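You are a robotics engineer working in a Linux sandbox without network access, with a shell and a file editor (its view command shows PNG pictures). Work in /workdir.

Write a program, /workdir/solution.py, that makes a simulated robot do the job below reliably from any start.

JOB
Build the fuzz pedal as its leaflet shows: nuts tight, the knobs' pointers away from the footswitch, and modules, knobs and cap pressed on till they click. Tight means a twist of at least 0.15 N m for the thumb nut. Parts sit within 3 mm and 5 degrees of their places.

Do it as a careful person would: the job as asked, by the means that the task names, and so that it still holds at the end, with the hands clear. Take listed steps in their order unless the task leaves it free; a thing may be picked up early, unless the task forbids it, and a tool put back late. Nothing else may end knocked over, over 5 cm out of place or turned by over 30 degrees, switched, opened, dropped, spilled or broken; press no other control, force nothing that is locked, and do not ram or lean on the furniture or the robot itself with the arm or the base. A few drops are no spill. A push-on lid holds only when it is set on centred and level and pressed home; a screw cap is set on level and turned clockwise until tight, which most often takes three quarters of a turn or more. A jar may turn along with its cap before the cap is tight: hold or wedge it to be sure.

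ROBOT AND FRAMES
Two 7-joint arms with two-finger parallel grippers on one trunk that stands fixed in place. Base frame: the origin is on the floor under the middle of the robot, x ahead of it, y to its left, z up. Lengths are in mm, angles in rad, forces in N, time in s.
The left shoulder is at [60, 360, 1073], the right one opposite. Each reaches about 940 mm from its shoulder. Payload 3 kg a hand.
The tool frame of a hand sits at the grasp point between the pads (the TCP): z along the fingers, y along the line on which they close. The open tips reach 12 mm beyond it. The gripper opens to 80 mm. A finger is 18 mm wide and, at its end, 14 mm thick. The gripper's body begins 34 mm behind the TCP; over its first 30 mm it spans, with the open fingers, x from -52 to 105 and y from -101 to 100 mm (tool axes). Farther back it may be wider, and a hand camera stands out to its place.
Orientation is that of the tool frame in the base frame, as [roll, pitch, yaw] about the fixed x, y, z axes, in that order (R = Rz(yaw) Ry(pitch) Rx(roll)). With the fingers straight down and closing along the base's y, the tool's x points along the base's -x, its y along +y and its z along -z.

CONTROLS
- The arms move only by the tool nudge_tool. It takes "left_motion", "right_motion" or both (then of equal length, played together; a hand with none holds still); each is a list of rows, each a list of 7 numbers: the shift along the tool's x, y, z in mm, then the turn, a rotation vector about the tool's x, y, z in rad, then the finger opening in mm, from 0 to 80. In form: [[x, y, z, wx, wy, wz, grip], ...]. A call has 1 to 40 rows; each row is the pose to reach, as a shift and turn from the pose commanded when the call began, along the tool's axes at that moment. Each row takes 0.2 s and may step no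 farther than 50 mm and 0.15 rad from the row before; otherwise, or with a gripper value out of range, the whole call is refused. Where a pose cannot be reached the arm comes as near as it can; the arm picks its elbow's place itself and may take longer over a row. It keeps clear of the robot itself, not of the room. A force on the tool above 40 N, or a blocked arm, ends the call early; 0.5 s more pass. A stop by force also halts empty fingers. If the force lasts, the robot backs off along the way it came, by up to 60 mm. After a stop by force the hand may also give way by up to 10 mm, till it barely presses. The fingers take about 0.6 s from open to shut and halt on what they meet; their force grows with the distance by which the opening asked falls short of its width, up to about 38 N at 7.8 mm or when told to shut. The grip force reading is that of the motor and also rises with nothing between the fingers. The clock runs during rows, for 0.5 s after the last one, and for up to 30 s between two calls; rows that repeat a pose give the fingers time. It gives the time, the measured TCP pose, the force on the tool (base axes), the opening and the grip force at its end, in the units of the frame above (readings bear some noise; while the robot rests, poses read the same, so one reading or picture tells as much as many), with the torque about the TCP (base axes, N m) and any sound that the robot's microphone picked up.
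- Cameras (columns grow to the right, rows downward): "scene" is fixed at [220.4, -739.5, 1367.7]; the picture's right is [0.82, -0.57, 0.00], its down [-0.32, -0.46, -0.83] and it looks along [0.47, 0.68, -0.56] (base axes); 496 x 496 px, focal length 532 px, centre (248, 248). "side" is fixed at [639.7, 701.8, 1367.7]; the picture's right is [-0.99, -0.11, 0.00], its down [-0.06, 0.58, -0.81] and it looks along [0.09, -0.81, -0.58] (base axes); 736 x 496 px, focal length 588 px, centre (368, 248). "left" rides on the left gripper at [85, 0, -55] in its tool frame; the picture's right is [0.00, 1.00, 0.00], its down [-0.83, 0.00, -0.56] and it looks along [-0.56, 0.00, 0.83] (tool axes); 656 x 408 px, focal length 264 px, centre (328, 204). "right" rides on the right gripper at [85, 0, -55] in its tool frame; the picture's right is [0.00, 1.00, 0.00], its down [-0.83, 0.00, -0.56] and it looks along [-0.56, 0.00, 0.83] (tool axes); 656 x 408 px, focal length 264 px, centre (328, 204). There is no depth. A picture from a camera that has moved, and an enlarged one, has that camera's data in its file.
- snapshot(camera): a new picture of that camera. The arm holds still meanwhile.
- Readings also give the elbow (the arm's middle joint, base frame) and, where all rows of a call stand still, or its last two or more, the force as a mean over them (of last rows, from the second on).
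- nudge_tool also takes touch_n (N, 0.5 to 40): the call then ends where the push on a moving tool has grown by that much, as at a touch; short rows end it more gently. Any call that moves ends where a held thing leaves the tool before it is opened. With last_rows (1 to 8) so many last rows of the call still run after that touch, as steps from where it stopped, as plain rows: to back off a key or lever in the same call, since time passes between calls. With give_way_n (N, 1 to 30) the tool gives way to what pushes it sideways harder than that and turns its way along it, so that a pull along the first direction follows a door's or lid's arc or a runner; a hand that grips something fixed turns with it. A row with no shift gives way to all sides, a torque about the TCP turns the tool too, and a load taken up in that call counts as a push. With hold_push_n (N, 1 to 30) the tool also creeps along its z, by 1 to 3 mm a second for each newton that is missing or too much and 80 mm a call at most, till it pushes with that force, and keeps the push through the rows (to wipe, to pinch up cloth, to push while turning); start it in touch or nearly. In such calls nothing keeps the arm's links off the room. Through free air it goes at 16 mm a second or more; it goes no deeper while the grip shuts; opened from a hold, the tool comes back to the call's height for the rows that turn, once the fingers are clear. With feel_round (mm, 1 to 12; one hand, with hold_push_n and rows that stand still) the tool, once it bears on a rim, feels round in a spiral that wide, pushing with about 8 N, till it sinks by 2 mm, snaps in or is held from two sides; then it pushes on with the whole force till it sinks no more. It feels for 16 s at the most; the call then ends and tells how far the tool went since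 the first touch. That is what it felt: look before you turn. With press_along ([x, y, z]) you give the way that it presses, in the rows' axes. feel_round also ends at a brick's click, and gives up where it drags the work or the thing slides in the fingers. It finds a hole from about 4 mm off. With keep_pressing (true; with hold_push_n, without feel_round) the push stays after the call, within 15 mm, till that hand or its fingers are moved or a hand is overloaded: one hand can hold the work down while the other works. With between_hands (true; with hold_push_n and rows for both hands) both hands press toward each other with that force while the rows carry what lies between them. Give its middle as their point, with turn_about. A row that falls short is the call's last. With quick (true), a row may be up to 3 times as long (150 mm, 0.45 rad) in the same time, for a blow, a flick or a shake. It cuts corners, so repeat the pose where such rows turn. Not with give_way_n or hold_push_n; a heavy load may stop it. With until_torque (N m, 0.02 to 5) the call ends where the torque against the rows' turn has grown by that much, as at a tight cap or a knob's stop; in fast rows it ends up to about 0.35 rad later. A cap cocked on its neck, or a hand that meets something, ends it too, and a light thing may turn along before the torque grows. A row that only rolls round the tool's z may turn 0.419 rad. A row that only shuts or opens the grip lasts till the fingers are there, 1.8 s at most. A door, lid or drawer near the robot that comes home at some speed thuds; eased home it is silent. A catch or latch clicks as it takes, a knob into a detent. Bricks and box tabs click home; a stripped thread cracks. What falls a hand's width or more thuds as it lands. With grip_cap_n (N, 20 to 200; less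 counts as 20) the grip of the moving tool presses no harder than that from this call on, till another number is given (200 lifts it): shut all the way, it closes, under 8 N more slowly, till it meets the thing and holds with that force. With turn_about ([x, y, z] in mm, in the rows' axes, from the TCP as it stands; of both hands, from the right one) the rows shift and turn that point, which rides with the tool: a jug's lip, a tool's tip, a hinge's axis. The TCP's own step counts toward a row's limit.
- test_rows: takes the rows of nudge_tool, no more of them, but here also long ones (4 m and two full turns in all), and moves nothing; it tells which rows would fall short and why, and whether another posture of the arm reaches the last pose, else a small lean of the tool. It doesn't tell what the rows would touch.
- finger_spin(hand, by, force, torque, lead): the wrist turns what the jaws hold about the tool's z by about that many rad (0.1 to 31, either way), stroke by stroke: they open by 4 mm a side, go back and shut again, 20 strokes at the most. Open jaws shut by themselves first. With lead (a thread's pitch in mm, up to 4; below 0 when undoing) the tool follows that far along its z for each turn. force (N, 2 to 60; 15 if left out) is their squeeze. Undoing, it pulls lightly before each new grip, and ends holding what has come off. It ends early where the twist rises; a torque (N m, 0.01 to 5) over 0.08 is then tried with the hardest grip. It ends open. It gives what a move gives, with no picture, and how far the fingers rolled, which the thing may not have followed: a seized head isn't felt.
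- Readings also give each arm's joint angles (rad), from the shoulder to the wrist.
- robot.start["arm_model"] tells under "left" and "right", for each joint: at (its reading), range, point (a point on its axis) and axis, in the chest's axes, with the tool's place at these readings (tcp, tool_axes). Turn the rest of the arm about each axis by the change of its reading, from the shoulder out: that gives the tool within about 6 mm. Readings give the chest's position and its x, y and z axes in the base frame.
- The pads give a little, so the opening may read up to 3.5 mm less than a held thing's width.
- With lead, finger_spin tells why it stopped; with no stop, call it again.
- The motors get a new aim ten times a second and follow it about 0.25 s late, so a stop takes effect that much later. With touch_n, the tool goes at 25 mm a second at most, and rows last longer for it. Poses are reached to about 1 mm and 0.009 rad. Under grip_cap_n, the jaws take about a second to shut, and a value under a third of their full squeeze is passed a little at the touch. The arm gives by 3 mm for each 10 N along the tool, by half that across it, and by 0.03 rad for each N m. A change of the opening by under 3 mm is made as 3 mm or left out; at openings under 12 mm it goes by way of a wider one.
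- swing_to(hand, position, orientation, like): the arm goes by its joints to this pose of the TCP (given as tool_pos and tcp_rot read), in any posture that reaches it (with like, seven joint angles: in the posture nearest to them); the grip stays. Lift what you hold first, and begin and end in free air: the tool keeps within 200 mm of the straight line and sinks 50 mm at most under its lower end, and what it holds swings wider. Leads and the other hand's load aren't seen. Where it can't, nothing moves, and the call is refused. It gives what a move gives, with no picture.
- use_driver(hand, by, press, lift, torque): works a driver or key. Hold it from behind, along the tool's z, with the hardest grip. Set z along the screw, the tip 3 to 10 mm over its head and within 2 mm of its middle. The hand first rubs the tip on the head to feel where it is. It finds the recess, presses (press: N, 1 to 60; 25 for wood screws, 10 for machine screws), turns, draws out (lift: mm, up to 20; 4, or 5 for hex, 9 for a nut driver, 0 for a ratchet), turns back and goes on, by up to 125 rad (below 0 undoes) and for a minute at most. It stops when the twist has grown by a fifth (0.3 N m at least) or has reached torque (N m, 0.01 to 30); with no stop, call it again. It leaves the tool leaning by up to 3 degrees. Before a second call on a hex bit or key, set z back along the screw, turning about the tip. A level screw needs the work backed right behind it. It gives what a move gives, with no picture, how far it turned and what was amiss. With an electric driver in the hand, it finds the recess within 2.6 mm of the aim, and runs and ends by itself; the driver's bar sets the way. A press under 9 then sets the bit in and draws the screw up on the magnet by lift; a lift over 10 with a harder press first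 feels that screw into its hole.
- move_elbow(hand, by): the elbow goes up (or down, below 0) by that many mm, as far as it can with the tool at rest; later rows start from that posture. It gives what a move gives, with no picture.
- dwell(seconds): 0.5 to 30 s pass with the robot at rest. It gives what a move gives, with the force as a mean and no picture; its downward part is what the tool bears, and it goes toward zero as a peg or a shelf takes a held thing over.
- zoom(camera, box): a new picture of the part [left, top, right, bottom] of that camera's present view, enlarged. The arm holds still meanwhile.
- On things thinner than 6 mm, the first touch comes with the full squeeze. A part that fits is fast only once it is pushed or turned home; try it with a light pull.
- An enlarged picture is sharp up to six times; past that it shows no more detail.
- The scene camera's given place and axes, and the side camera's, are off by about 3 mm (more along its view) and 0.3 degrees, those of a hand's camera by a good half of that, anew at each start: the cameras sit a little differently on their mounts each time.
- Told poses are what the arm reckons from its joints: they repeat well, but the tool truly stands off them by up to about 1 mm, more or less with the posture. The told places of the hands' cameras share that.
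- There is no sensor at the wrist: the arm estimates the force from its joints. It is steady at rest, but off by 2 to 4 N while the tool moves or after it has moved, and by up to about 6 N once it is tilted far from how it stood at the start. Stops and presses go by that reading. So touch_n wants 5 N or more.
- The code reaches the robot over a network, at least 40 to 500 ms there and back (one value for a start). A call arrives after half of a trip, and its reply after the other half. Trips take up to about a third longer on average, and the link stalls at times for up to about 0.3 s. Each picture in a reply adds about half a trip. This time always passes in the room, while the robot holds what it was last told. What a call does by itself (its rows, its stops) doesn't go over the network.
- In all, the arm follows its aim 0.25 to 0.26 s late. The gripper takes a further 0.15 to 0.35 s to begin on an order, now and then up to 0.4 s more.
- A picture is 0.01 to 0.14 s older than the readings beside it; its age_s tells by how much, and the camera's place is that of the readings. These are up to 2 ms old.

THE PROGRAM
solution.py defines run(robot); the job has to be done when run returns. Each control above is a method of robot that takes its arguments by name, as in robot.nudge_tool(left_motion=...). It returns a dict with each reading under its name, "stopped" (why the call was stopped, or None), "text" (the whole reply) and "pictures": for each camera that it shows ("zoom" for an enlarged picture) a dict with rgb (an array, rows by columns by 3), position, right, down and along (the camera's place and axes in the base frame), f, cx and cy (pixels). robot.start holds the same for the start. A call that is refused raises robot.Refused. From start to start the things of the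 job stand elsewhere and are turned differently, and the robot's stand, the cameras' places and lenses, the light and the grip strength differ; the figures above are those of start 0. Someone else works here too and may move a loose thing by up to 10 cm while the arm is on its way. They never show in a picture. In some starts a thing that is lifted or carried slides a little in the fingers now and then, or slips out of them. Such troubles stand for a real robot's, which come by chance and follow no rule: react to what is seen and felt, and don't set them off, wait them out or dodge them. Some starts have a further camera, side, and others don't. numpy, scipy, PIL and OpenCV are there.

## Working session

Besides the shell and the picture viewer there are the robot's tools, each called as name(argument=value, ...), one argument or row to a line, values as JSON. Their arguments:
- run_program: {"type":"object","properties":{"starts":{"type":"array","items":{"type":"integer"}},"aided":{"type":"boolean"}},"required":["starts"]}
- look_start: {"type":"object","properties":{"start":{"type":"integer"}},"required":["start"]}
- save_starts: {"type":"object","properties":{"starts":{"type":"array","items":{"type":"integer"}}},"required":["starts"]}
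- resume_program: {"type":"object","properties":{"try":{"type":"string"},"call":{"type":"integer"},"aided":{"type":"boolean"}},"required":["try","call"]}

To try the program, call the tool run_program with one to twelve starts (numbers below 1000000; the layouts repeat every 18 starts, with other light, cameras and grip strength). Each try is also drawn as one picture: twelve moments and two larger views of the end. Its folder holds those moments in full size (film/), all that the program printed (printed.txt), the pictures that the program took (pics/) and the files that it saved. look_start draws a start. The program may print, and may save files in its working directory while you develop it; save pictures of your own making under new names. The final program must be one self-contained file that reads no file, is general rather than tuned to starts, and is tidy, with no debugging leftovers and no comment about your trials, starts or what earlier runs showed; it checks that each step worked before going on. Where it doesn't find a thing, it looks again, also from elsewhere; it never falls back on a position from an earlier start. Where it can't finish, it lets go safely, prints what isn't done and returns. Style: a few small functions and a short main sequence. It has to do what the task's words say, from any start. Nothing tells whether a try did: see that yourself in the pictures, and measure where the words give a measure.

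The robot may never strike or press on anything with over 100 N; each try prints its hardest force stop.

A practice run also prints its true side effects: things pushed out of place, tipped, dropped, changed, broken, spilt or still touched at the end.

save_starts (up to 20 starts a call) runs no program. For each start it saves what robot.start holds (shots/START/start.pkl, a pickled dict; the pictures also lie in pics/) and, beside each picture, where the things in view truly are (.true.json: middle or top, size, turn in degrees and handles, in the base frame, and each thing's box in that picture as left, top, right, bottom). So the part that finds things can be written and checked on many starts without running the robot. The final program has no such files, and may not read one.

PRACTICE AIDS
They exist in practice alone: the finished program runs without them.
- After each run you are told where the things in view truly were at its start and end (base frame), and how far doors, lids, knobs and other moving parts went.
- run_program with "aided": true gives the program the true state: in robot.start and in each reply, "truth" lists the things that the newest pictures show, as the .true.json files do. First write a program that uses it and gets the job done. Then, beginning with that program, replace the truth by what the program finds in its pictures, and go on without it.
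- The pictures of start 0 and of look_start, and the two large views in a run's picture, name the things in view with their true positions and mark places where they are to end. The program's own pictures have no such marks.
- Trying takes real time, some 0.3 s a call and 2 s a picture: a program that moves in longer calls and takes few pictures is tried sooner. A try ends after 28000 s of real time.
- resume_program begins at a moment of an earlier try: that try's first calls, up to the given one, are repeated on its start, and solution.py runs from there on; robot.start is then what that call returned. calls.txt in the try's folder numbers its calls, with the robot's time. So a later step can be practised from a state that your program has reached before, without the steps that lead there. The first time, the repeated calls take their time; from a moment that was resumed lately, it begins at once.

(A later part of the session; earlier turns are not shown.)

```bash
cd /workdir; cat src/c_view.py src/d_arm.py
```

```text
# ---------------------------------------------------------------- pictures

class View:
    """A picture with its camera's pose and whatever stands in front of it."""

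    def __init__(self, rgb, f, centre, pose, grey, screens=()):
        self.rgb, self.f, self.centre, self.pose, self.grey = rgb, f, np.array(centre), pose, grey
        self.eye, self.size, self.screens = pose[:3, 3], np.array(rgb.shape[1::-1]), list(screens)
        red, green, blue = cv2.split(np.log(rgb.astype(np.float32) + 20))
        tones = cv2.merge([(red + green + blue) * 0.2, red - green, (red + green) / 2 - blue])
        self.tones = cv2.GaussianBlur(tones, (0, 0), 0.8)

    def project(self, points):
        local = (points - self.eye) @ self.pose[:3, :3]
        return self.centre + self.f * local[..., :2] / np.maximum(local[..., 2:], 1.0)

    def scale(self, point):
        """Pixels per millimetre at a point."""
        return self.f / max((point - self.eye) @ self.pose[:3, 2], 1.0)

    def ground(self, pixels, height):
        """Where the rays through pixels meet the level plane at a height."""
        slope = (np.asarray(pixels, float) - self.centre) / self.f
        rays = slope @ self.pose[:3, :2].T + self.pose[:3, 2]
        return self.eye + rays * (height - self.eye[2]) / np.minimum(rays[..., 2:], -1e-3)

    def window(self, point, half, grain):
        """The square that reaches half around a point, at one pixel for each grain millimetres."""
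        factor, side = 1 / (grain * self.scale(point)), 2 * int(half / grain) + 1
        shift = side // 2 - factor * self.project(point)
        smooth = cv2.GaussianBlur(self.rgb, (0, 0), max(0.4 / factor, 0.3))
        rgb = cv2.warpAffine(smooth, np.c_[factor * np.eye(2), shift], (side, side), borderMode=cv2.BORDER_REPLICATE)
        return View(rgb, self.f * factor, self.centre * factor + shift, self.pose, self.grey, self.screens)

    def shows(self, points, margin=3):
        pixels = self.project(points)
        seen = ((pixels > margin) & (pixels < self.size - 1 - margin)).all(axis=1)
        for shape, pose in self.screens:
            seen[seen] = ~shape.hides(pose, points[seen], self.eye)
        return seen

    def colours(self, grain):
        """Masks of the kit's colours, judged against the grey of the mat."""
        smooth = cv2.GaussianBlur(self.rgb.astype(np.float32), (0, 0), 1.0)
        red, green, blue = cv2.split(np.log((smooth + 8) / (self.grey + 8)))
        redness, yellowness, light = red - green, green - blue, (red + green + blue) / 3
        coarse = cv2.resize(light, None, fx=grain / 6, fy=grain / 6, interpolation=cv2.INTER_AREA)
        light = light - cv2.resize(ndimage.median_filter(coarse, 9), light.shape[::-1])
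        neutral = (np.abs(redness) < 0.23) & (np.abs(yellowness + 0.08) < 0.25)
        return {"orange": (redness > 0.48) & (redness < 0.92) & (yellowness < 0.8), "red": redness > 0.8,
                "yellow": (yellowness > 0.7) & (redness > 0) & (redness < 0.55),
                "green": (redness < -0.14) & (yellowness > 0.15), "blue": (yellowness < -0.14) & (redness < 0.2),
                "pale": neutral & (light > 0.2), "dark": neutral & (light < -0.1),
                "grey": np.hypot(redness, yellowness) < 0.12}

    def contours(self, shape, pose, gap=0.0):
        """Visible edge points of a shape, their pixels, the normals there and their sharpness."""
        points, along, sharp = shape.contours(pose, self.eye, gap)
        seen = self.shows(points)
        pixels = self.project(points[seen])
        tangent = unit(self.project(points[seen] + 0.1 * along[seen]) - pixels)
        return points[seen], pixels, tangent[:, ::-1] * (1, -1), sharp[seen]

    def edge_offsets(self, pixels, normals, reach):
        """For each pixel, how far along its normal the likeliest edge lies, and its contrast."""
        steps = np.arange(-np.ceil(reach) - 2, np.ceil(reach) + 2.1, 0.5)
        profile = 0
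        for aside in (-1.5, 0.0, 1.5):
            middle = pixels + aside * normals[:, ::-1] * (1, -1)
            grid = (middle[:, None] + steps[:, None] * normals[:, None]).astype(np.float32)
            profile += cv2.remap(self.tones, grid, None, cv2.INTER_LINEAR, borderMode=cv2.BORDER_REPLICATE) / 3
        slope = np.linalg.norm(profile[:, 4:] - profile[:, :-4], axis=2)
        before, at, after, steps = slope[:, :-2], slope[:, 1:-1], slope[:, 2:], steps[3:-3]
        merit = np.sqrt(at) * (at >= before) * (at > after) * np.exp(-(steps / reach) ** 2)
        rows, best = np.arange(len(pixels)), merit.argmax(axis=1)
        before, at, after = before[rows, best], at[rows, best], after[rows, best]
        fraction = np.clip((after - before) / (4 * at - 2 * before - 2 * after + 1e-9), -1, 1)
        return steps[best] + 0.5 * fraction, at * (merit[rows, best] > 0)


def fit(shape, pose, views, spread, reach=2.5, axes=np.eye(3)):
    """Moves a shape till its edges lie on those in the views; gives its pose and how well it matches.

    spread tells how far the given pose may be off, in mm along and in rad about the axes."""
    centre, stiffness = apply(pose, shape.middle), 1 / np.square(spread)
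    change, fitted = np.zeros(6), pose
    for reach in np.geomspace(reach, 0.4, 8):
        normal, pull, matched = np.diag(stiffness), -stiffness * change, []
        for view in views:
            scale = view.scale(centre)
            points, pixels, normals, sharp = view.contours(shape, fitted, 2 / scale)
            if len(points) < 8:
                continue
            offsets, contrast = view.edge_offsets(pixels, normals, max(1.5, reach * scale))
            grain, strength = max(0.15, 0.35 / scale), np.clip(contrast / 0.1, 0, 1) ** 2
            weight = strength * np.where(sharp, 1, 0.1) / (1 + (offsets / max(0.6, 0.4 * reach * scale)) ** 2) ** 2
            weight *= 60 / max(len(points), 120) / grain ** 2
            lean = ((pixels - view.centre) * normals).sum(axis=1) / view.f
            across = np.c_[normals, -lean] @ view.pose[:3, :3].T
            rates = np.hstack([across @ axes, np.cross(points - centre, across) @ axes])
            normal = normal + rates.T @ (rates * weight[:, None])
            pull = pull + rates.T @ (weight * offsets / scale)
            matched += list((strength * (np.abs(offsets) < 2 * grain * scale))[sharp])
        change = change + np.linalg.solve(normal, pull)
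        fitted = frame(centre + axes @ change[:3], axes @ change[3:]) @ shifted(pose, -centre)
    return fitted, np.sum(matched) / max(len(matched), 20)


def best_fit(shape, guesses, *details):
    return max((fit(shape, guess, *details) for guess in guesses), key=lambda result: result[1])


class Search:
    """Slides poses of a shape over a view, by span at most, and rates them by edges and colours."""

    def __init__(self, shape, view, middle, span):
        self.shape, self.grain = shape, max(0.7, shape.radius / 45)
        self.view = view.window(middle, 1.15 * shape.radius + span + 4 * self.grain, self.grain)
        self.slide = int(span / self.grain)
        slopes = [cv2.Sobel(self.view.tones, cv2.CV_32F, *way, ksize=3) / 4 for way in ((1, 0), (0, 1))]
        maps = self.view.colours(self.grain)
        for way, angle in enumerate(np.arange(8) * np.pi / 8):
            slope = np.linalg.norm(slopes[0] * np.cos(angle) + slopes[1] * np.sin(angle), axis=2)
            maps[way] = slope / (slope + 0.1)
        self.maps = {name: np.pad(values.astype(np.float32), self.slide) for name, values in maps.items()}

    def mean(self, names, pixels):
        side, spots = 2 * self.slide + 1, np.clip(pixels.round().astype(int), 0, self.view.size - 1)
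        return sum(self.maps[name][v:v + side, u:u + side] for name, (u, v) in zip(names, spots)) / max(len(names), 8)

    def rate(self, pose):
        """The best rating of a pose, and the pose slid to where it earns that."""
        view, centre = self.view, apply(pose, self.shape.middle)
        _, pixels, normals, _ = view.contours(self.shape, pose, 2.5 * self.grain)
        ways = np.round(np.arctan2(normals[:, 1], normals[:, 0]) * 8 / np.pi).astype(int) % 8
        colours, patches = zip(*self.shape.patches)
        rating = self.mean(ways, pixels) + 0.6 * self.mean(colours, view.project(apply(pose, patches)))
        shift = np.array(np.unravel_index(rating.argmax(), rating.shape))[::-1] - self.slide
        return rating.max(), shifted(pose, view.ground(view.project(centre) + shift, centre[2]) - centre)

    def best(self, poses):
        return max(map(self.rate, poses), key=lambda entry: entry[0])

    def leaders(self, poses):
        """The few best rated poses that differ in their turn."""
        rated, kept = sorted(map(self.rate, poses), key=lambda entry: -entry[0]), []
        for rating, pose in rated:
            if rating > rated[0][0] - 0.1 and all(angle_between(pose, other) > 0.6 for _, other in kept):
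                kept.append((rating, pose))
        return kept[:3]

    def climb(self, rating, pose):
        """Tilts, turns and raises a pose for as long as its rating grows."""
        for step in np.array([3, 3, 1.5, 1.5, 1.5, 1.5, 1]) * self.grain:
            centre = apply(pose, self.shape.middle)
            turns = [frame(centre, axis * step / self.shape.radius * 1.5) @ shifted(pose, -centre)
                     for axis in np.vstack([np.eye(3), -np.eye(3)])]
            raised = [shifted(pose, way * step * unit(self.view.eye - centre)) for way in (-2, 2)]
            rating, pose = self.best([pose] + turns + (raised if self.shape.radius > 20 else []))
        return rating, pose


# ---------------------------------------------------------------- the hands

TIP, PLAY = 12.0, 6.0
PITCH, TIGHT = 0.8, 0.3
DOWN = frame(turn=(0, np.pi, 0))
MOUNT = frame((85, 0, -55), (0, -np.radians(34.25), 0)) @ level((0, 0, 0), np.pi / 2)
# Edges of the two fingers that the hand's camera sees, in the tool frame with the jaws shut.
FINGER_CORNERS = np.array([
    [(9, -13.9, 9.17), (9, -8.86, 9.55), (9, -8.95, -6.07), (9, -14.05, -6.07),
     (9, -15.43, -6.2), (10, -21.48, -16.81), (9, -7.27, -6.46), (-9, -7.27, -6.5)],
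    [(9, 14.22, 9.33), (9, 9.09, 9.59), (9, 9.23, -6.18), (9, 14.31, -6.19),
     (9, 15.65, -6.01), (10, 21.51, -16.39), (9, 7.39, -6.57), (-9, 7.37, -6.57)]])
FINGER_EDGES = [(0, 1), (1, 2), (3, 0), (4, 5), (6, 7)]


def finger_solids():
    rings = [[(-x, 0, z), (x, 0, z), (x, y, z), (-x, y, z)]
             for x, y, z in ((11, 26, -34), (10, 21.5, -17), (9.2, 14.5, -5), (9.2, 14.2, TIP))]
    return [Solid(low, high, None) for low, high in zip(rings, rings[1:])]


FINGER = Shape(finger_solids())
PALM = Shape([box((-32, 32), (-101, 101), (-64, -34), None), box((-52, -32), (-25, 25), (-70, -46), None),
              box((60, 105), (-15, 15), (-80, -36), None)])


def finger_poses(gap):
    return [spin @ frame((0, gap / 2, 0)) for spin in spins(2)]


def finger_points(gap):
    return np.vstack([apply(pose, FINGER.filling) for pose in finger_poses(gap)])


class FingerEdges:
    """The fingers' sharp edges at an opening, in the form that fit takes."""
    middle = np.zeros(3)

    def __init__(self, gap):
        corners = FINGER_CORNERS + np.array([[(0, -gap / 2, 0)], [(0, gap / 2, 0)]])
        start, end = (corners[:, ends].reshape(-1, 3) for ends in np.transpose(FINGER_EDGES))
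        shares = np.linspace(0.2, 0.8, 12)
        self.points = np.vstack([start + share * (end - start) for share in shares])
        self.along = np.vstack([unit(end - start)] * len(shares))

    def contours(self, pose, eye, gap):
        return apply(pose, self.points), self.along @ pose[:3, :3].T, np.ones(len(self.points), bool)


def hand_pose(place, yaw=0.0, tilt=(0, 0, 0)):
    """Fingers down, turned by yaw and then tilted by a rotation vector."""
    return frame(place, tilt) @ level((0, 0, 0), yaw) @ DOWN


def tilt_of(hand):
    axis = np.cross(-UP, hand[:3, 2])
    return unit(axis) * np.arctan2(np.linalg.norm(axis), -hand[2, 2])


def wrapped(angle):
    return (angle + np.pi) % (2 * np.pi) - np.pi


class Arm:
    """One arm with its gripper and camera. Its poses are reckoned from the camera's told place."""

    def __init__(self, robot, name):
        self.robot, self.name, self.side = robot, name, 1 if name == "left" else -1
        self.shoulder = np.array(robot.start["arm_model"][name]["point"][0]) + robot.start["chest position"]
        self.mount, self.grey, self.opening = MOUNT, np.full(3, 60.0), 80.0
        self.offset, self.twist, self.slack = np.zeros(3), np.zeros(3), frame()
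        self.held, self.hold = None, None
        self.roll_range = robot.start["arm_model"][name]["range"][-1]
        self.focus = robot.start["pictures"][name]["f"]
        self.read(robot.start)

    def read(self, reply):
        turn = Rotation.from_euler("xyz", reply[self.name + "_tcp_rot"]).as_rotvec()
        self.told = frame(reply[self.name + "_tool_pos"], turn)
        self.gap, self.roll = reply[self.name + "_finger_gap"], reply[self.name + "_joint angles"][-1]
        self.stopped, self.text = reply.get("stopped"), reply.get("text", "")
        self.reckon()

    def reckon(self):
        self.pose = shifted(turned(self.told, self.twist), self.offset)
        if self.held:
            self.held.pose = self.pose @ self.hold

    def picture(self, box=None):
        """The whole view of the hand's camera, or a box of it enlarged."""
        if box is None:
            picture = self.robot.snapshot(camera=self.name)["pictures"][self.name]
        else:
            picture = self.robot.zoom(camera=self.name, box=[int(edge) for edge in box])["pictures"]["zoom"]
        axes = np.transpose([picture[name] for name in ("right", "down", "along")])
        pose = frame(picture["position"], Rotation.from_matrix(axes).as_rotvec()) @ inverse(MOUNT)
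        self.offset, self.twist = pose[:3, 3] - self.told[:3, 3], turn_of(pose @ inverse(self.told))
        self.reckon()
        fingers = [(FINGER, self.pose @ pose) for pose in finger_poses(self.gap)]
        return View(picture["rgb"], picture["f"], (picture["cx"] - 0.5, picture["cy"] - 0.5),
                    self.pose @ self.mount, self.grey, fingers)

    def close_up(self, points, margin):
        """An enlarged picture that holds the points with a margin."""
        local = apply(inverse(self.pose @ self.mount), points)
        pixels = self.focus * local[:, :2] / np.maximum(local[:, 2:], 30)
        low, high, whole = pixels.min(axis=0), pixels.max(axis=0), np.array([328, 204])
        half = whole * np.clip((((high - low) / 2 + margin * self.focus / local[:, 2].mean()) / whole).max(), 0.17, 1)
        middle = np.clip((low + high) / 2 + whole, half, 2 * whole - half)
        return self.picture([*(middle - half), *(middle + half)])

    def calibrate(self):
        """Finds how the camera really sits, from where it sees the open fingers."""
        view = self.picture((128, 159, 528, 408))
        view.screens = []
        guesses = [self.pose @ frame((x, y, 0)) for x in (0, -2, 2) for y in (0, -1.5, 1.5)]
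        seen, _ = best_fit(FingerEdges(self.gap), guesses, [view], [2] * 3 + [0.001] * 3, 2.5)
        self.mount = inverse(seen) @ view.pose

    def see_held(self):
        """Measures how the held part sits in the fingers."""
        view = self.close_up(apply(self.held.pose, self.held.shape.corners), 6)
        pose = refind(self.held, view, [1, 1, 0.3, 0.01, 0.02, 0.02], self.pose[:3, [0, 2, 1]])
        self.hold = inverse(self.pose) @ pose
        self.reckon()

    def heading(self, place):
        return np.arctan2(*(place - self.shoulder)[1::-1])

    def wrist_turn(self, hand):
        """How far the last joint stands from the middle of its range."""
        yaw = yaw_of(frame(turn=-tilt_of(hand)) @ hand @ DOWN)
        return wrapped(yaw - self.heading(hand[:3, 3]) + 0.85 * self.side)

    def effort(self, hand):
        """How awkward a pose of the hand is; infinite where it is out of reach."""
        place, fingers, tilt = hand[:3, 3], hand[:3, 2], np.linalg.norm(tilt_of(hand))
        back = self.shoulder - place
        stretch = np.linalg.norm(back + 207 * fingers - 88 * unit(back - fingers * (back @ fingers)))
        aside, turn = abs(wrapped(np.arctan2(fingers[1], fingers[0]) - self.heading(place))), abs(self.wrist_turn(hand))
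        if stretch > 711 or turn > 2.5 or (tilt > 0.65 and aside > 0.2):
            return np.inf
        return tilt + max(0, stretch - 685) / 100 + 0.1 * max(0, turn - 1.5)

    def path(self, start, goal, step=45.0):
        """Evenly spaced poses from start to goal that keep the last joint within its range."""
        ends = [np.r_[hand[:3, 3], self.wrist_turn(hand) + self.heading(hand[:3, 3]) - 0.85 * self.side, tilt_of(hand)]
                for hand in (start, goal)]
        change = ends[1] - ends[0]
        count = int(max(np.linalg.norm(change[:3]) / step, (abs(change[3]) + np.linalg.norm(change[4:])) / 0.135)) + 1
        return [hand_pose(way[:3], way[3], way[4:]) for way in np.linspace(*ends, count + 1)[1:]]

    def nudge(self, rows, **options):
        self.read(self.robot.nudge_tool(**{self.name + "_motion": np.array(rows, float).tolist()}, **options))

    def play(self, poses, **options):
        """Runs through poses. Rows count from the commanded pose, which is off the hand's by some slack."""
        steps = [inverse(self.pose @ self.slack) @ pose for pose in poses]
        self.nudge([(*step[:3, 3], *turn_of(step), self.opening) for step in steps], **options)
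        miss = inverse(self.pose) @ poses[-1]
        followed = not self.stopped and np.linalg.norm(miss[:3, 3]) < 2 and np.linalg.norm(turn_of(miss)) < 0.015
        self.slack = frame(0.7 * miss[:3, 3], 0.7 * turn_of(miss)) if followed else frame()

    def move(self, goal, step=45.0, **options):
        """Moves in a line; gives False where the arm was stopped on the way."""
        for _ in range(12):
            poses = self.path(self.pose, goal, step)
            most = 20 if step > 10 else 38
            self.play(poses + [goal] * 2 if len(poses) <= most else poses[:most], **options)
            if self.stopped or len(poses) <= most:
                break
        return not self.stopped

    def go(self, goal, step=45.0, **options):
        """Moves through free air."""
        arrived = self.move(goal, step, **options) and np.linalg.norm(self.pose[:3, 3] - goal[:3, 3]) < 12
        required(arrived, f"the {self.name} hand did not get where it was to go")

    def rise(self, height):
        if self.pose[2, 3] < height - 1:
            self.go(shifted(self.pose, (height - self.pose[2, 3]) * UP), 15 if self.held else 30)

    def park(self):
        self.rise(900)
        self.go(hand_pose((540, 430 * self.side, 1000), -1.2 * self.side))

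    def grip(self, opening):
        self.opening = float(opening)
        self.play([self.pose] * 2)

    def release(self, by=8.0, rise=25):
        self.held = None
        self.grip(min(80, self.gap + by))
        self.move(shifted(self.pose, rise * UP), 8)

    def press(self, force):
        """Pushes straight down with a force and eases off again; gives whether something snapped."""
        self.play([shifted(self.pose, -depth * UP) for depth in range(1, 41)], touch_n=force)
        return "snap" in self.text or "click" in self.text

    def screw(self, angle, step):
        """Turns the held nut clockwise, then takes a new hold of it; gives whether it resisted.

        The hand bears down while it turns, so that the light case does not turn along."""
        angle = np.clip(self.roll_range[1] - 0.15 - self.roll, 0, angle)
        ahead = np.linspace(0, angle, int(angle / step) + 2)
        flats = min(9, (self.roll + angle - self.roll_range[0] - 0.25) // (np.pi / 6))
        back, sunk = angle - np.linspace(0, max(flats, 0) * np.pi / 6, 13), PITCH * angle / (2 * np.pi)
        rows = [(0, 0, 0), *((5, turn, 0) for turn in ahead), (sunk, angle, 0), (sunk, angle, 0)]
        rows += [(sunk, turn, 33) for turn in back]
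        self.nudge([(0, 0, depth, 0, 0, turn, opening) for depth, turn, opening in rows], until_torque=TIGHT)
        self.slack = frame()
        return "torque" in (self.stopped or "")
```

```bash
cd /workdir; cat src/e_find.py src/f_plan.py
```

```text
# ---------------------------------------------------------------- finding things

TABLE = 745.0
PEDAL_SPREAD = np.array([2, 2, 1, 0.002, 0.002, 0.02])


def mat_grey(view):
    """The colour of the mat, which is the least red of the large things in the middle of the table."""
    points = np.array([(x, y, TABLE) for x in range(590, 920, 10) for y in range(-250, 250, 10)])
    columns, rows = view.project(points[view.shows(points)]).astype(int).T
    colours = cv2.blur(view.rgb, (5, 5))[rows, columns].astype(float)
    warmth = colours[:, 0] / (colours[:, 2] + 1)
    return colours[np.abs(warmth - np.percentile(warmth, 35)) < 0.15].mean(axis=0)


def find_mat(views):
    cells = np.stack(np.meshgrid(np.arange(500, 1000, 2), np.arange(-640, 640, 2), TABLE), axis=-1)[:, :, 0]
    votes = sum(cv2.remap(view.colours(0.6)["grey"] - np.float32(0.25), view.project(cells).astype(np.float32),
                          None, cv2.INTER_NEAREST) for view in views)
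    sums = cv2.blur(votes, (173, 368), borderType=cv2.BORDER_CONSTANT)
    guess = level(cells[np.unravel_index(sums.argmax(), sums.shape)])
    pose, _ = fit(SHAPES["mat"], guess, views, [20, 20, 10, 0.002, 0.002, 0.03], reach=8)
    return Part("mat", level(pose[:3, 3], yaw_of(pose)))


def colour_spots(kind, view, known, height, count):
    """The places in a view where a part's colour is densest, leaving out the known parts."""
    shape, grain = SHAPES[kind], (view.eye[2] - height) / view.f
    mask, size = view.colours(grain)[MAIN_COLOUR[kind]].astype(np.float32), int(shape.radius / grain)
    for part in known:
        for solid in part.shape.bodies:
            outline = cv2.convexHull(view.project(apply(part.pose, solid.corners)).astype(np.int32))
            cv2.fillConvexPoly(mask, outline, 0)
            cv2.polylines(mask, [outline], True, 0, int(6 / grain))
    density, spots = cv2.blur(cv2.blur(mask, (size, size)), (size, size)), []
    while len(spots) < count and density.max() > 0.12:
        pixel = np.array(np.unravel_index(density.argmax(), density.shape))[::-1]
        cv2.circle(density, pixel, int(1.3 * size), 0, -1)
        place = view.ground(pixel, height + shape.middle[2])
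        if 540 < place[0] < 980 and abs(place[1]) < 570 and view.shows(place[None])[0]:
            spots.append(place)
    return spots


def locate(kind, view, middle, span, relief):
    """Looks for a part that rests on the relief within span of a point; gives a rating and its pose."""
    shape = SHAPES[kind]
    ground = np.median(relief.under(middle + shape.filling - shape.middle))
    place = view.ground(view.project(middle), ground + shape.middle[2]) - shape.middle[2] * UP
    search, options = Search(shape, view, place + shape.middle[2] * UP, span), []
    for rating, pose in search.leaders(resting(shape, rest, place) for rest in RESTS[kind]):
        uneven = is_uneven(shape, pose, relief)
        if uneven:
            rating, pose = search.climb(rating, pose)
        pose, match = fit(shape, pose, [view], spread_on(uneven), max(2.0, shape.radius / 20))
        options.append((rating + match - 0.25 * uneven, pose))
    return max(options, key=lambda option: option[0])


def track(part, view, span):
    """The pose of a part that has slid by span at most and has hardly turned."""
    search = Search(part.shape, view, part.middle, span)
    return search.best(turned(part.pose, yaw * UP) for yaw in np.linspace(-span, span, 1 + span // 6 * 2) / 200)[1]


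def refind(part, view, spread, axes=np.eye(3)):
    """The exact pose of a part that may have slid a little along the first two axes."""
    pose, match = fit(part.shape, part.pose, [view], spread, 1.5, axes)
    for radius, count in ((2, 4), (4, 8), (7, 12)):
        guesses = [shifted(part.pose, radius * axes @ spin[:3, 0]) for spin in spins(count)]
        other, rival = best_fit(part.shape, guesses, [view], spread, 1.5, axes)
        if rival > match + 0.02 * radius:
            pose, match = other, rival
        if match > 0.6:
            break
    required(match > 0.35, f"the {part.kind} is not seen where it should be")
    return pose


def is_uneven(shape, pose, relief):
    points = apply(pose, shape.filling)
    return np.ptp(relief.under(points, 3)) > 1


def spread_on(uneven):
    return [4, 4, 4, 0.1, 0.1, 0.2] if uneven else [4, 4, 1, 0.007, 0.007, 0.2]


def find_parts(kind, count, views, mat, known, misses=()):
    """The likeliest parts of a kind in the views, other than the known ones, each with its rating.

    Places where a closer look has missed such a part count for less."""
    shape, relief, options, found = SHAPES[kind], Relief(mat, known), [], []
    for view in views:
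        for spot in colour_spots(kind, view, known, mat.pose[2, 3], count + (1 if shape.radius > 20 else 4)):
            if spot[1] * np.sign(view.eye[1]) > -120:
                rating, pose = locate(kind, view, spot, max(10, 0.45 * shape.radius), relief)
                missed = sum(miss.kind == kind and np.linalg.norm((miss.pose - pose)[:3, 3]) < 20 for miss in misses)
                options.append((rating - 0.3 * missed, pose))
    for rating, pose in sorted(options, key=lambda option: 0.2 * lean_of(option[1]) - option[0]):
        part = Part(kind, pose)
        if all(np.linalg.norm(part.middle - other.middle) > 1.3 * shape.radius for _, other in found):
            found.append((rating, part))
    return found


# ---------------------------------------------------------------- planning

Grasp = namedtuple("Grasp", "pose width cost direct")
Plan = namedtuple("Plan", "cost arm grasp goal final", defaults=[False])


def grips(point, angles, width, bites, most=-1):
    """Ways to close on a point of a part, at angles to its x axis or (None) along its z axis.

    The fingertips pass the point by one of the bites; most is the tilt for which the pedal leaves room."""
    hands = [frame(point, (np.pi / 2, 0, 0)) if angle is None else hand_pose(point, np.radians(angle - 90))
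             for angle in angles]
    return [(hand @ half, width, bites, most) for hand in hands for half in spins(2)]


ALL_ROUND = range(0, 180, 15)
MODULE_GRIPS = [grip for angle, width, most in ((90, 16, 0), (0, 12.1, -1), (None, 19, -1))
                for grip in grips((0, 0, 9.5), [angle], width, (1.5, 0, -1.5), most)]
GRIPS = {"case": grips((-58.4, 0, 33), [0], 3.2, (6,), 0.3),
         "battery": grips((-1, 0, 13), [90], 26.4, (2,), 0) + grips((0, 0, 13), [0], 48, (5,)),
         "board": grips((*SWITCH, 15), [90], 18, (2,), 0.15) + grips((*SWITCH, 32), ALL_ROUND[::2], 12, (5,))
         + [grip for shaft in SHAFTS for grip in grips((*shaft, 29), ALL_ROUND[::2], 7.7, (7,))],
         "red": MODULE_GRIPS, "yellow": MODULE_GRIPS,
         "lid": grips((2, 0, 14), [0], 10, (7, 4), 0.3) + grips((2, 0, 14), [90], 40, (7, 4), 0.3),
         "nut": grips((0, 0, 8.5), ALL_ROUND[::2], 24.2, (2.5, 1), 0),
         "knob": grips((0, 0, 8.25), ALL_ROUND, 18.8, (4, 0.5, -2), 0) + grips((0, 0, 8.25), [None], 16.5, (3, 0)),
         "cap": grips((0, 0, 6.6), ALL_ROUND, 24.1, (3, -0.5), 0)}
TILTS = (0, 0.15, -0.15, 0.3, -0.3, 0.42, -0.42, 0.55, -0.55)
STEEPEST = 0.85
# The lean from which a part rights itself when let go.
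SAFE_LEAN = {"red": 0.31, "yellow": 0.31, "knob": 0.45}


def grasps(part, direct):
    """Poses of the hand on a part, in the part's frame."""
    for square, width, bites, most in GRIPS[part.kind]:
        quarter = min(np.arange(4) * np.pi / 2, key=lambda turn: (part.pose @ square @ frame(turn=(0, turn, 0)))[2, 2])
        for tilt, (rank, bite) in product(TILTS, enumerate(bites)):
            fits = abs(tilt) <= most
            if fits or not direct:
                pose = square @ frame(turn=(0, quarter + tilt, 0)) @ frame((0, 0, bite - TIP))
                if not PALM.nears(apply(inverse(pose), part.shape.corners), 3):
                    yield Grasp(pose, width, 0.15 * rank + 0.5 * abs(tilt) + 0.1 * (width > 30 or most < 0), fits)


def has_room(hand, gap, relief):
    return (relief.clearance(apply(hand, finger_points(gap)), 2) > 0.9
            and relief.clearance(apply(hand, PALM.filling), 6) > 3)


def picks(bench, part, relief, direct=False):
    """The ways to take a part up from where it lies."""
    pose = relief.settle(part)
    for grasp, arm in product(grasps(part, direct), bench.arms):
        hand = pose @ grasp.pose
        effort = arm.effort(hand)
        if effort < 1.2 and has_room(hand, grasp.width + PLAY, relief):
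            change = 0.1 * min(angle_between(arm.pose, hand), 1) if arm is bench.active else 0.15
            tight = not has_room(hand, grasp.width + 16, relief)
            yield Plan(effort + grasp.cost + change + 0.3 * tight, arm, grasp, None)


def plan_direct(bench, part, seat):
    """The best way to bring a part to a pose with a single grasp, if there is one."""
    found, relief = [], bench.relief(part)
    for plan, twin in product(picks(bench, part, relief, True), part.twins):
        hand = seat @ twin @ plan.grasp.pose
        effort = plan.arm.effort(hand)
        if effort < 0.8 and relief.clearance(apply(hand, PALM.filling), 6) > 2:
            swing = abs(plan.arm.wrist_turn(hand) - plan.arm.wrist_turn(part.pose @ plan.grasp.pose))
            found.append(plan._replace(cost=plan.cost + effort + 0.03 * swing, goal=seat @ twin, final=True))
    return min(found, key=lambda plan: plan.cost, default=None)


def stand_ups(bench, part, relief):
    """The picks after which a part can be stood upright, each with the part's upright turn as its goal."""
    for plan, twin in product(picks(bench, part, relief), part.ends):
        grasp = twin @ plan.grasp.pose
        lean = np.linalg.norm(tilt_of(grasp)) - STEEPEST
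        if lean < SAFE_LEAN.get(part.kind, 0) and (lean < -0.2 or grasp[2, 0] > 0):
            yield plan._replace(cost=plan.cost + 3 * max(0, lean), goal=twin)


def is_ready(bench, part, relief):
    """Whether a part can be taken just as it has to be held over the pedal."""
    return any(plan.cost < 0.6 and (twin @ plan.grasp.pose)[2, 2] < -0.9
               for plan in picks(bench, part, relief, True) for twin in part.ends)


def can_stand_up(bench, part, relief):
    return any(stand_ups(bench, part, relief))


def free_spots(bench, part, arm, relief):
    """Places on the bare mat with room for a part and the fingers round it, the handiest first."""
    grid = np.stack(np.meshgrid(np.arange(-150, 151, 15), np.arange(-345, 346, 15), 0), axis=-1).reshape(-1, 3)
    spots = apply(bench.mat.pose, grid)
    spots = spots[relief.under(spots, int(min(part.shape.radius + 16, 40))) < spots[:, 2] + 1]
    stretch = np.linalg.norm((spots - arm.shoulder)[:, :2], axis=1)
    return spots[np.argsort(np.linalg.norm(spots - part.middle, axis=1) + 3 * (stretch - 700).clip(0))]


def let_down(shape, pose, grasp):
    """A part as near to a resting pose as the hand can put it."""
    tilt, ground = tilt_of(pose @ grasp), apply(pose, shape.corners)[:, 2].min()
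    leaning = turned(pose, unit(tilt) * min(0, STEEPEST - np.linalg.norm(tilt)))
    return resting(shape, leaning, np.r_[apply(pose, shape.middle)[:2], ground])


def find_room(bench, part, plan, relief, count, suits):
    """The plan with a free spot for its goal, where the part lies so that it suits, if there is such a spot."""
    arm, grasp = plan.arm, plan.grasp.pose
    tilt, turn = tilt_of(plan.goal @ grasp), arm.wrist_turn(part.pose @ grasp)
    yaws = np.pi - yaw_of(frame(turn=-tilt) @ plan.goal @ grasp @ DOWN) + np.arange(12) * np.pi / 6
    for spot in free_spots(bench, part, arm, relief)[:count]:
        goals = [resting(part.shape, level((0, 0, 0), arm.heading(spot) + yaw) @ plan.goal, spot)
                 for yaw in yaws[:1 if np.linalg.norm(tilt) > 0.65 else 12]]
        for goal in sorted(goals, key=lambda goal: abs(arm.wrist_turn(goal @ grasp) - turn)):
            hand = let_down(part.shape, goal, grasp) @ grasp
            if (arm.effort(hand) < 1.2 and np.abs(relief.under(apply(goal, part.shape.filling), 6) - spot[2]).max() < 1
                    and has_room(hand, plan.grasp.width + PLAY, relief) and suits(bench, part.at(goal), relief)):
                return plan._replace(goal=goal)
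    return None


def plan_aside(bench, part):
    """The best way to put a part on a free spot: ready to be mounted or, failing that, ready to be stood up."""
    now, later = bench.relief(part), bench.relief(part, also=bench.reserved)
    shifts = (plan._replace(goal=part.pose) for plan in picks(bench, part, now))
    for plans, suits in ((stand_ups(bench, part, now), is_ready), (shifts, can_stand_up)):
        plans = sorted(plans, key=lambda plan: plan.cost)[:12]
        for count, plan in product((25, 150), plans):
            if found := find_room(bench, part, plan, later, count, suits):
                return found
    return None


def plan_toppling(bench, part, plan):
    """The way to lay a held, upside-down part on its side, from where it can be stood on its other end."""
    lying = plan._replace(grasp=plan.grasp._replace(pose=inverse(plan.arm.hold)), goal=inverse(LYING) @ plan.arm.hold)
    return find_room(bench, part, lying, bench.relief(part, also=bench.reserved), 400, can_stand_up)


def finished_pedal(pose):
    parts = [Part(kind, pose @ level(place)) for kind, seat in SEATS.items() for place in seat.places]
    return [Part("case", pose), *parts]


def route_to(case, goal):
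    """Copies of the case along its way to a goal."""
    turn = turn_of(inverse(case.pose) @ goal)
    return [Part("case", shifted(case.pose @ frame(turn=share * turn), share * (goal - case.pose)[:3, 3]))
            for share in np.linspace(0.1, 1, 7)]


def in_the_way(bench, route):
    swept = Relief(bench.mat, route)
    return [part for part in bench.loose()
            if swept.under(apply(part.pose, part.shape.filling), 8).max() > bench.mat.pose[2, 3] + 20]


def plan_route(bench):
    """The way of the case to where both hands reach all of it from above, with the least to clear."""
    case = bench.first("case")
    routes = [route_to(case, level((x, y, case.pose[2, 3]))) for x in (690, 675) for y in (0, 12, -12, 24, -24)]
    return min(routes, key=lambda route: sum(part.shape.radius + 20 for part in in_the_way(bench, route)))


def to_clear(bench, route):
    """The parts in the way of the case, and those that the pedal would hem in at its end."""
    pedal, parts = finished_pedal(route[-1].pose), in_the_way(bench, route)
    for part in bench.loose():
        if part not in parts and np.linalg.norm(part.middle - pedal[0].middle) < 200:
            relief = Relief(bench.mat, pedal + [other for other in bench.loose() if other is not part])
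            if not any(plan.cost < 1.1 for plan in stand_ups(bench, part, relief)):
                parts.append(part)
    return parts
```

```bash
cd /workdir; cat src/g_bench.py src/h_job.py
```

```text
# ---------------------------------------------------------------- moving things

class Bench:
    """The two arms and what is known of the things on the table."""

    def __init__(self, robot):
        self.arms, self.refused = [Arm(robot, "left"), Arm(robot, "right")], robot.Refused
        self.mat, self.parts, self.reserved, self.active = None, [], [], None
        self.known, self.misses, self.way_back, self.home = False, [], None, None

    def first(self, kind):
        return required(next((part for part in self.parts if part.kind == kind), None), f"no {kind} is in sight")

    def loose(self):
        return [part for part in self.parts if not part.mounted]

    def outside(self):
        """The member by which the pedal is best seen."""
        return next((part for part in self.parts if part.mounted and part.kind == "lid"), self.first("case"))

    def relief(self, without=None, also=()):
        return Relief(self.mat, [part for part in [*self.parts, *also] if part is not without])

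    def update(self, part, pose):
        """Notes a new pose of a part; the members of the pedal go together."""
        change = pose @ inverse(part.pose)
        for member in self.parts:
            if member is part or member.mounted and part.mounted:
                member.pose = change @ member.pose

    def close_up(self, arm, part, margin, points=None):
        """A picture round a part or some points, with all other parts as things that may hide it."""
        view = arm.close_up(apply(part.pose, part.shape.corners) if points is None else points, margin)
        view.screens += [(other.shape, other.pose) for other in self.parts if other is not part]
        return view

    def overview(self, arm):
        """A sharp picture of the hand's half of the table from straight above."""
        arm.rise(950)
        arm.opening = 80.0
        arm.go(hand_pose((640, 240 * arm.side, 1060), np.pi, (0, -0.6, 0)))
        if self.mat is None:
            arm.calibrate()
        whole = arm.picture()
        boxes = [(left, top, left + 246, top + 153) for top in (27, 180) for left in (82, 328)]
        tiles = [arm.picture(box) for box in boxes]
        evened = [tile.rgb * (whole.rgb[top:bottom, left:right].mean(axis=(0, 1)) / tile.rgb.mean(axis=(0, 1)))
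                  for tile, (left, top, right, bottom) in zip(tiles, boxes)]
        rgb = np.vstack([np.hstack(evened[:2]), np.hstack(evened[2:])]).clip(0, 255).astype(np.uint8)
        view = View(rgb, tiles[0].f, tiles[0].centre, whole.pose, arm.grey, whole.screens)
        arm.grey = view.grey = mat_grey(view)
        return view

    def survey(self):
        """Finds the pedal and all loose parts anew."""
        views = [self.overview(arm) for arm in sorted(self.arms, key=lambda arm: arm is not self.active)]
        self.active, self.mat = None, self.mat or find_mat(views)
        self.parts = [part for part in self.parts if part.mounted]
        if self.parts:
            pedal = self.outside()
            view = min(views, key=lambda view: abs(view.eye[1] - pedal.middle[1]))
            pose = track(pedal.at(track(pedal, view, 110)), view, 12)
            self.update(pedal, fit(pedal.shape, pose, [view], PEDAL_SPREAD, 4)[0])
        for kind in dict.fromkeys(KIT):
            missing = KIT.count(kind) - sum(part.kind == kind for part in self.parts)
            if missing:
                found = find_parts(kind, missing, views, self.mat, self.parts, self.misses)
                self.parts += [part for _, part in found[:missing]]
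        self.first("case").mounted = self.known = True

    def engage(self, arm):
        """Makes room for one arm by drawing the other back."""
        if arm is not self.active:
            next(other for other in self.arms if other is not arm).park()
            self.active = arm

    def travel(self, arm, goal):
        """Goes up, across and down to a pose, no higher than the things on the way call for."""
        self.engage(arm)
        points = [PALM.filling, finger_points(max(arm.opening, arm.gap))]
        points = np.vstack(points + ([apply(arm.hold, arm.held.shape.filling)] if arm.held else []))
        relief = self.relief(arm.held)
        needed = max(pose[2, 3] + 8 - relief.clearance(apply(pose, points), 8)
                     for pose in [arm.pose] + arm.path(arm.pose, goal, 10))
        arm.rise(needed)
        arm.go(shifted(goal, max(0, needed - goal[2, 3]) * UP))

    def see_pedal(self, arm, member=None, points=None):
        """Measures where the pedal stands, from the whole of it or from one member of it round some points."""
        seen = member or self.outside()
        view = self.close_up(arm, seen, 20, points)
        self.update(seen, refind(seen, view, PEDAL_SPREAD if member is None else PEDAL_SPREAD / 2.5))
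        return view

    def look(self, arm, part):
        """Finds a part near where it was, from the hand's present place; gives the picture."""
        if part.mounted:
            return self.see_pedal(arm)
        view = self.close_up(arm, part, 12)
        rating, pose = locate(part.kind, view, part.middle, 12, self.relief(part))
        if rating < 1.0:
            self.misses.append(part)
            raise Trouble(f"the {part.kind} is not where it was")
        twins = [pose @ twin for twin in TWINS.get(part.kind, [UPRIGHT])]
        part.pose = min(twins, key=lambda twin: angle_between(twin, part.pose))
        return view

    def approach(self, part, planner):
        """Brings a hand over a part and plans anew with what it sees there."""
        plan = required(planner(), f"no way to take the {part.kind}")
        for _ in range(4):
            arm = plan.arm
            arm.opening = plan.grasp.width + PLAY
            self.travel(arm, shifted(part.pose @ plan.grasp.pose, 65 * UP))
            view = self.look(arm, part)
            plan = required(planner(), f"no way to take the {part.kind}")
            if plan.arm is arm and angle_between(arm.pose, part.pose @ plan.grasp.pose) < 0.5:
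                return plan, view
        raise Trouble(f"no steady way to take the {part.kind}")

    def take(self, part, planner):
        """Grips a part; gives the plan that goes with the grip."""
        plan, high = self.approach(part, planner)
        arm, grasp = plan.arm, plan.grasp
        arm.opening = grasp.width + PLAY
        self.travel(arm, shifted(part.pose @ grasp.pose, 45 * UP))
        arm.go(shifted(part.pose @ grasp.pose, 20 * UP), 8, touch_n=10)
        spread = PEDAL_SPREAD if part.mounted else spread_on(is_uneven(part.shape, part.pose, self.relief(part)))
        pose, match = fit(part.shape, part.pose, [high, self.close_up(arm, part, 6)], spread, 1.5)
        required(match > 0.35, f"the {part.kind} is not where it was")
        self.update(part, pose)
        arm.go(shifted(part.pose @ grasp.pose, 12 * UP), 4, touch_n=8)
        arm.go(part.pose @ grasp.pose, 3, touch_n=8)
        arm.grip(0)
        required(-4 < arm.gap - grasp.width < 2, f"the fingers missed the {part.kind}")
        if not part.mounted:
            arm.held, arm.hold, self.way_back = part, inverse(grasp.pose), plan._replace(goal=part.pose)
        return plan

    def put_down(self, plan):
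        """Sets the held part down where the plan has its goal."""
        arm, part = plan.arm, plan.arm.held
        hand = let_down(part.shape, plan.goal, inverse(arm.hold)) @ inverse(arm.hold)
        self.travel(arm, shifted(hand, 12 * UP))
        arm.go(shifted(hand, 10 * UP))
        if arm.move(shifted(hand, 3 * UP), 3, touch_n=9):
            arm.move(shifted(hand, -3 * UP), 1, touch_n=7)
        arm.release()
        part.pose = plan.goal

    def let_go(self):
        """Puts back what is still held and opens the fingers."""
        self.known, arm = False, self.active
        with suppress(Trouble, self.refused):
            if arm and arm.held:
                arm.grip(0)
                if arm.gap > 3 and not arm.held.mounted:
                    self.put_down(self.way_back)
        with suppress(Trouble, self.refused):
            if arm and not arm.opening:
                arm.release()


# ---------------------------------------------------------------- the job

def slide_pedal(bench, goal):
    """Slides the pedal over the mat till its case has the given pose."""
    case, member = bench.first("case"), bench.outside()
    goal = goal @ inverse(case.pose) @ member.pose
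    plan = bench.take(member, lambda: plan_direct(bench, member, goal))
    bench.home = case.pose if bench.home is None else bench.home
    plan.arm.go(shifted(goal, (member.pose - goal)[2, 3] * UP) @ plan.grasp.pose, 8, touch_n=15)
    bench.update(member, goal)
    plan.arm.release(rise=55)
    bench.see_pedal(plan.arm)


def draw_case_near(bench):
    """Clears a way and slides the case to where both hands reach all of it from above."""
    route = plan_route(bench)
    bench.reserved = route + finished_pedal(route[-1].pose)
    for part in to_clear(bench, route):
        if plan_aside(bench, part):
            bench.put_down(bench.take(part, lambda: plan_aside(bench, part)))
    slide_pedal(bench, route[-1].pose)
    bench.reserved = finished_pedal(bench.first("case").pose)


def fetch(bench, kind, place):
    """Takes up a part for a place in the pedal, after standing it up or moving it into the open if need be."""
    def direct(part):
        return plan_direct(bench, part, bench.first("case").pose @ level(place))

    parts = required([part for part in bench.loose() if part.kind == kind], f"no {kind} is in sight")
    part = min(parts, key=lambda part: getattr(direct(part), "cost", np.inf))
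    for _ in range(4):
        plan = bench.take(part, lambda: direct(part) or plan_aside(bench, part))
        if plan.final:
            return part, plan
        bench.put_down(plan)
    raise Trouble(f"the {kind} cannot be taken as it has to be held")


def insert(bench, arm, seat):
    """Lowers the held part into a seat, which is its pose in the pedal, till it bears there."""
    part, case = arm.held, bench.first("case")
    owner, _, entry, bears, _ = SEATS[part.kind]

    def hand(height):
        return shifted(case.pose @ seat @ inverse(arm.hold), height * UP)

    high = max(entry + 12, 50 - apply(seat, part.shape.corners)[:, 2].min())
    arm.see_held()
    bench.travel(arm, hand(high))
    arm.see_held()
    bench.see_pedal(arm)
    for aside in [np.zeros(3)] * 2 + [0.9 * spin[:3, 0] for spin in spins(5)]:
        arm.go(hand(high), 8)
        arm.go(hand(entry + 6), 4, touch_n=8)
        arm.see_held()
        bench.see_pedal(arm, bench.first(owner), apply(case.pose @ seat, 1.2 * part.shape.corners))
        if arm.move(shifted(hand(entry + 2), aside), 2, touch_n=8):
            arm.move(shifted(hand(-3), aside), 0.7, touch_n=6)
        if arm.pose[2, 3] < hand(bears + 2.5)[2, 3]:
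            return
    raise Trouble(f"the {part.kind} does not go into its place")


def turn_over(bench, part, plan):
    """Lays down a module that proved to be upside down, noting which end belongs up."""
    if part.pose[2, 2] > 0:
        plan.arm.hold = plan.arm.hold @ FLIP
    part.twins = spins(2)
    plan.arm.rise(plan.arm.pose[2, 3] + 12)
    plan.arm.see_held()
    bench.put_down(required(plan_toppling(bench, part, plan), f"no room to turn the {part.kind} over"))


def tighten(bench, arm):
    """Runs the held nut down its stud till it lies on the lid and resists a slow twist too."""
    for _ in range(18):
        if arm.screw(min(4.8, arm.roll_range[1] - 0.8 - arm.roll), 0.4) and arm.screw(0.7, 0.05):
            arm.see_held()
            if arm.held.pose[2, 3] < bench.first("lid").pose[2, 3] + 5:
                return
    raise Stuck("a nut does not get tight")


def check_seat(bench, arm, part, seat):
    """Makes sure that a part that is only laid in sits in its place."""
    bench.see_pedal(arm, bench.first("case"))
    target = bench.first("case").pose @ seat
    part.pose = refind(part.at(target), bench.close_up(arm, part, 8), [2, 2, 2, 0.03, 0.03, 0.03])
    required(np.linalg.norm(part.middle - part.at(target).middle) < 2.8 and angle_between(part.pose, target) < 0.06,
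             f"the {part.kind} does not sit in its place")


def mount(bench, kind, place):
    """Puts a part in its place in the pedal and makes it fast."""
    fixing = SEATS[kind].fixing
    for _ in range(3):
        part, plan = fetch(bench, kind, place)
        arm, seat = plan.arm, inverse(bench.first("case").pose) @ plan.goal
        insert(bench, arm, seat)
        if fixing != "snap" or arm.press(20) or arm.press(33):
            break
        required(kind in SOCKETS, f"the {kind} does not click")
        turn_over(bench, part, plan)
    else:
        raise Trouble(f"the {kind} does not click")
    if fixing == "thread":
        tighten(bench, arm)
    arm.release(5, rise=45)
    if not fixing:
        check_seat(bench, arm, part, seat)
    part.pose, part.mounted = bench.first("case").pose @ seat, True


def attempt(bench, step, *details):
    """Does a step. After trouble it lets go, looks over the whole table again and starts the step anew."""
    for left in reversed(range(6)):
        try:
            if not bench.known:
                bench.survey()
            return step(bench, *details)
        except (Trouble, bench.refused) as trouble:
            if not left:
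                raise Stuck(trouble) from trouble
            bench.let_go()


def run(robot):
    bench = Bench(robot)
    to_mount = [(kind, place) for kind, seat in SEATS.items() for place in seat.places]
    try:
        attempt(bench, draw_case_near)
        while to_mount:
            attempt(bench, mount, *to_mount[0])
            to_mount.pop(0)
        attempt(bench, slide_pedal, bench.home)
    except Stuck as reason:
        bench.let_go()
        print(f"Stopped: {reason}. Not done:", ", ".join(kind for kind, _ in to_mount) or "putting the pedal back")
    for arm in bench.arms:
        with suppress(Trouble, bench.refused):
            arm.park()
```

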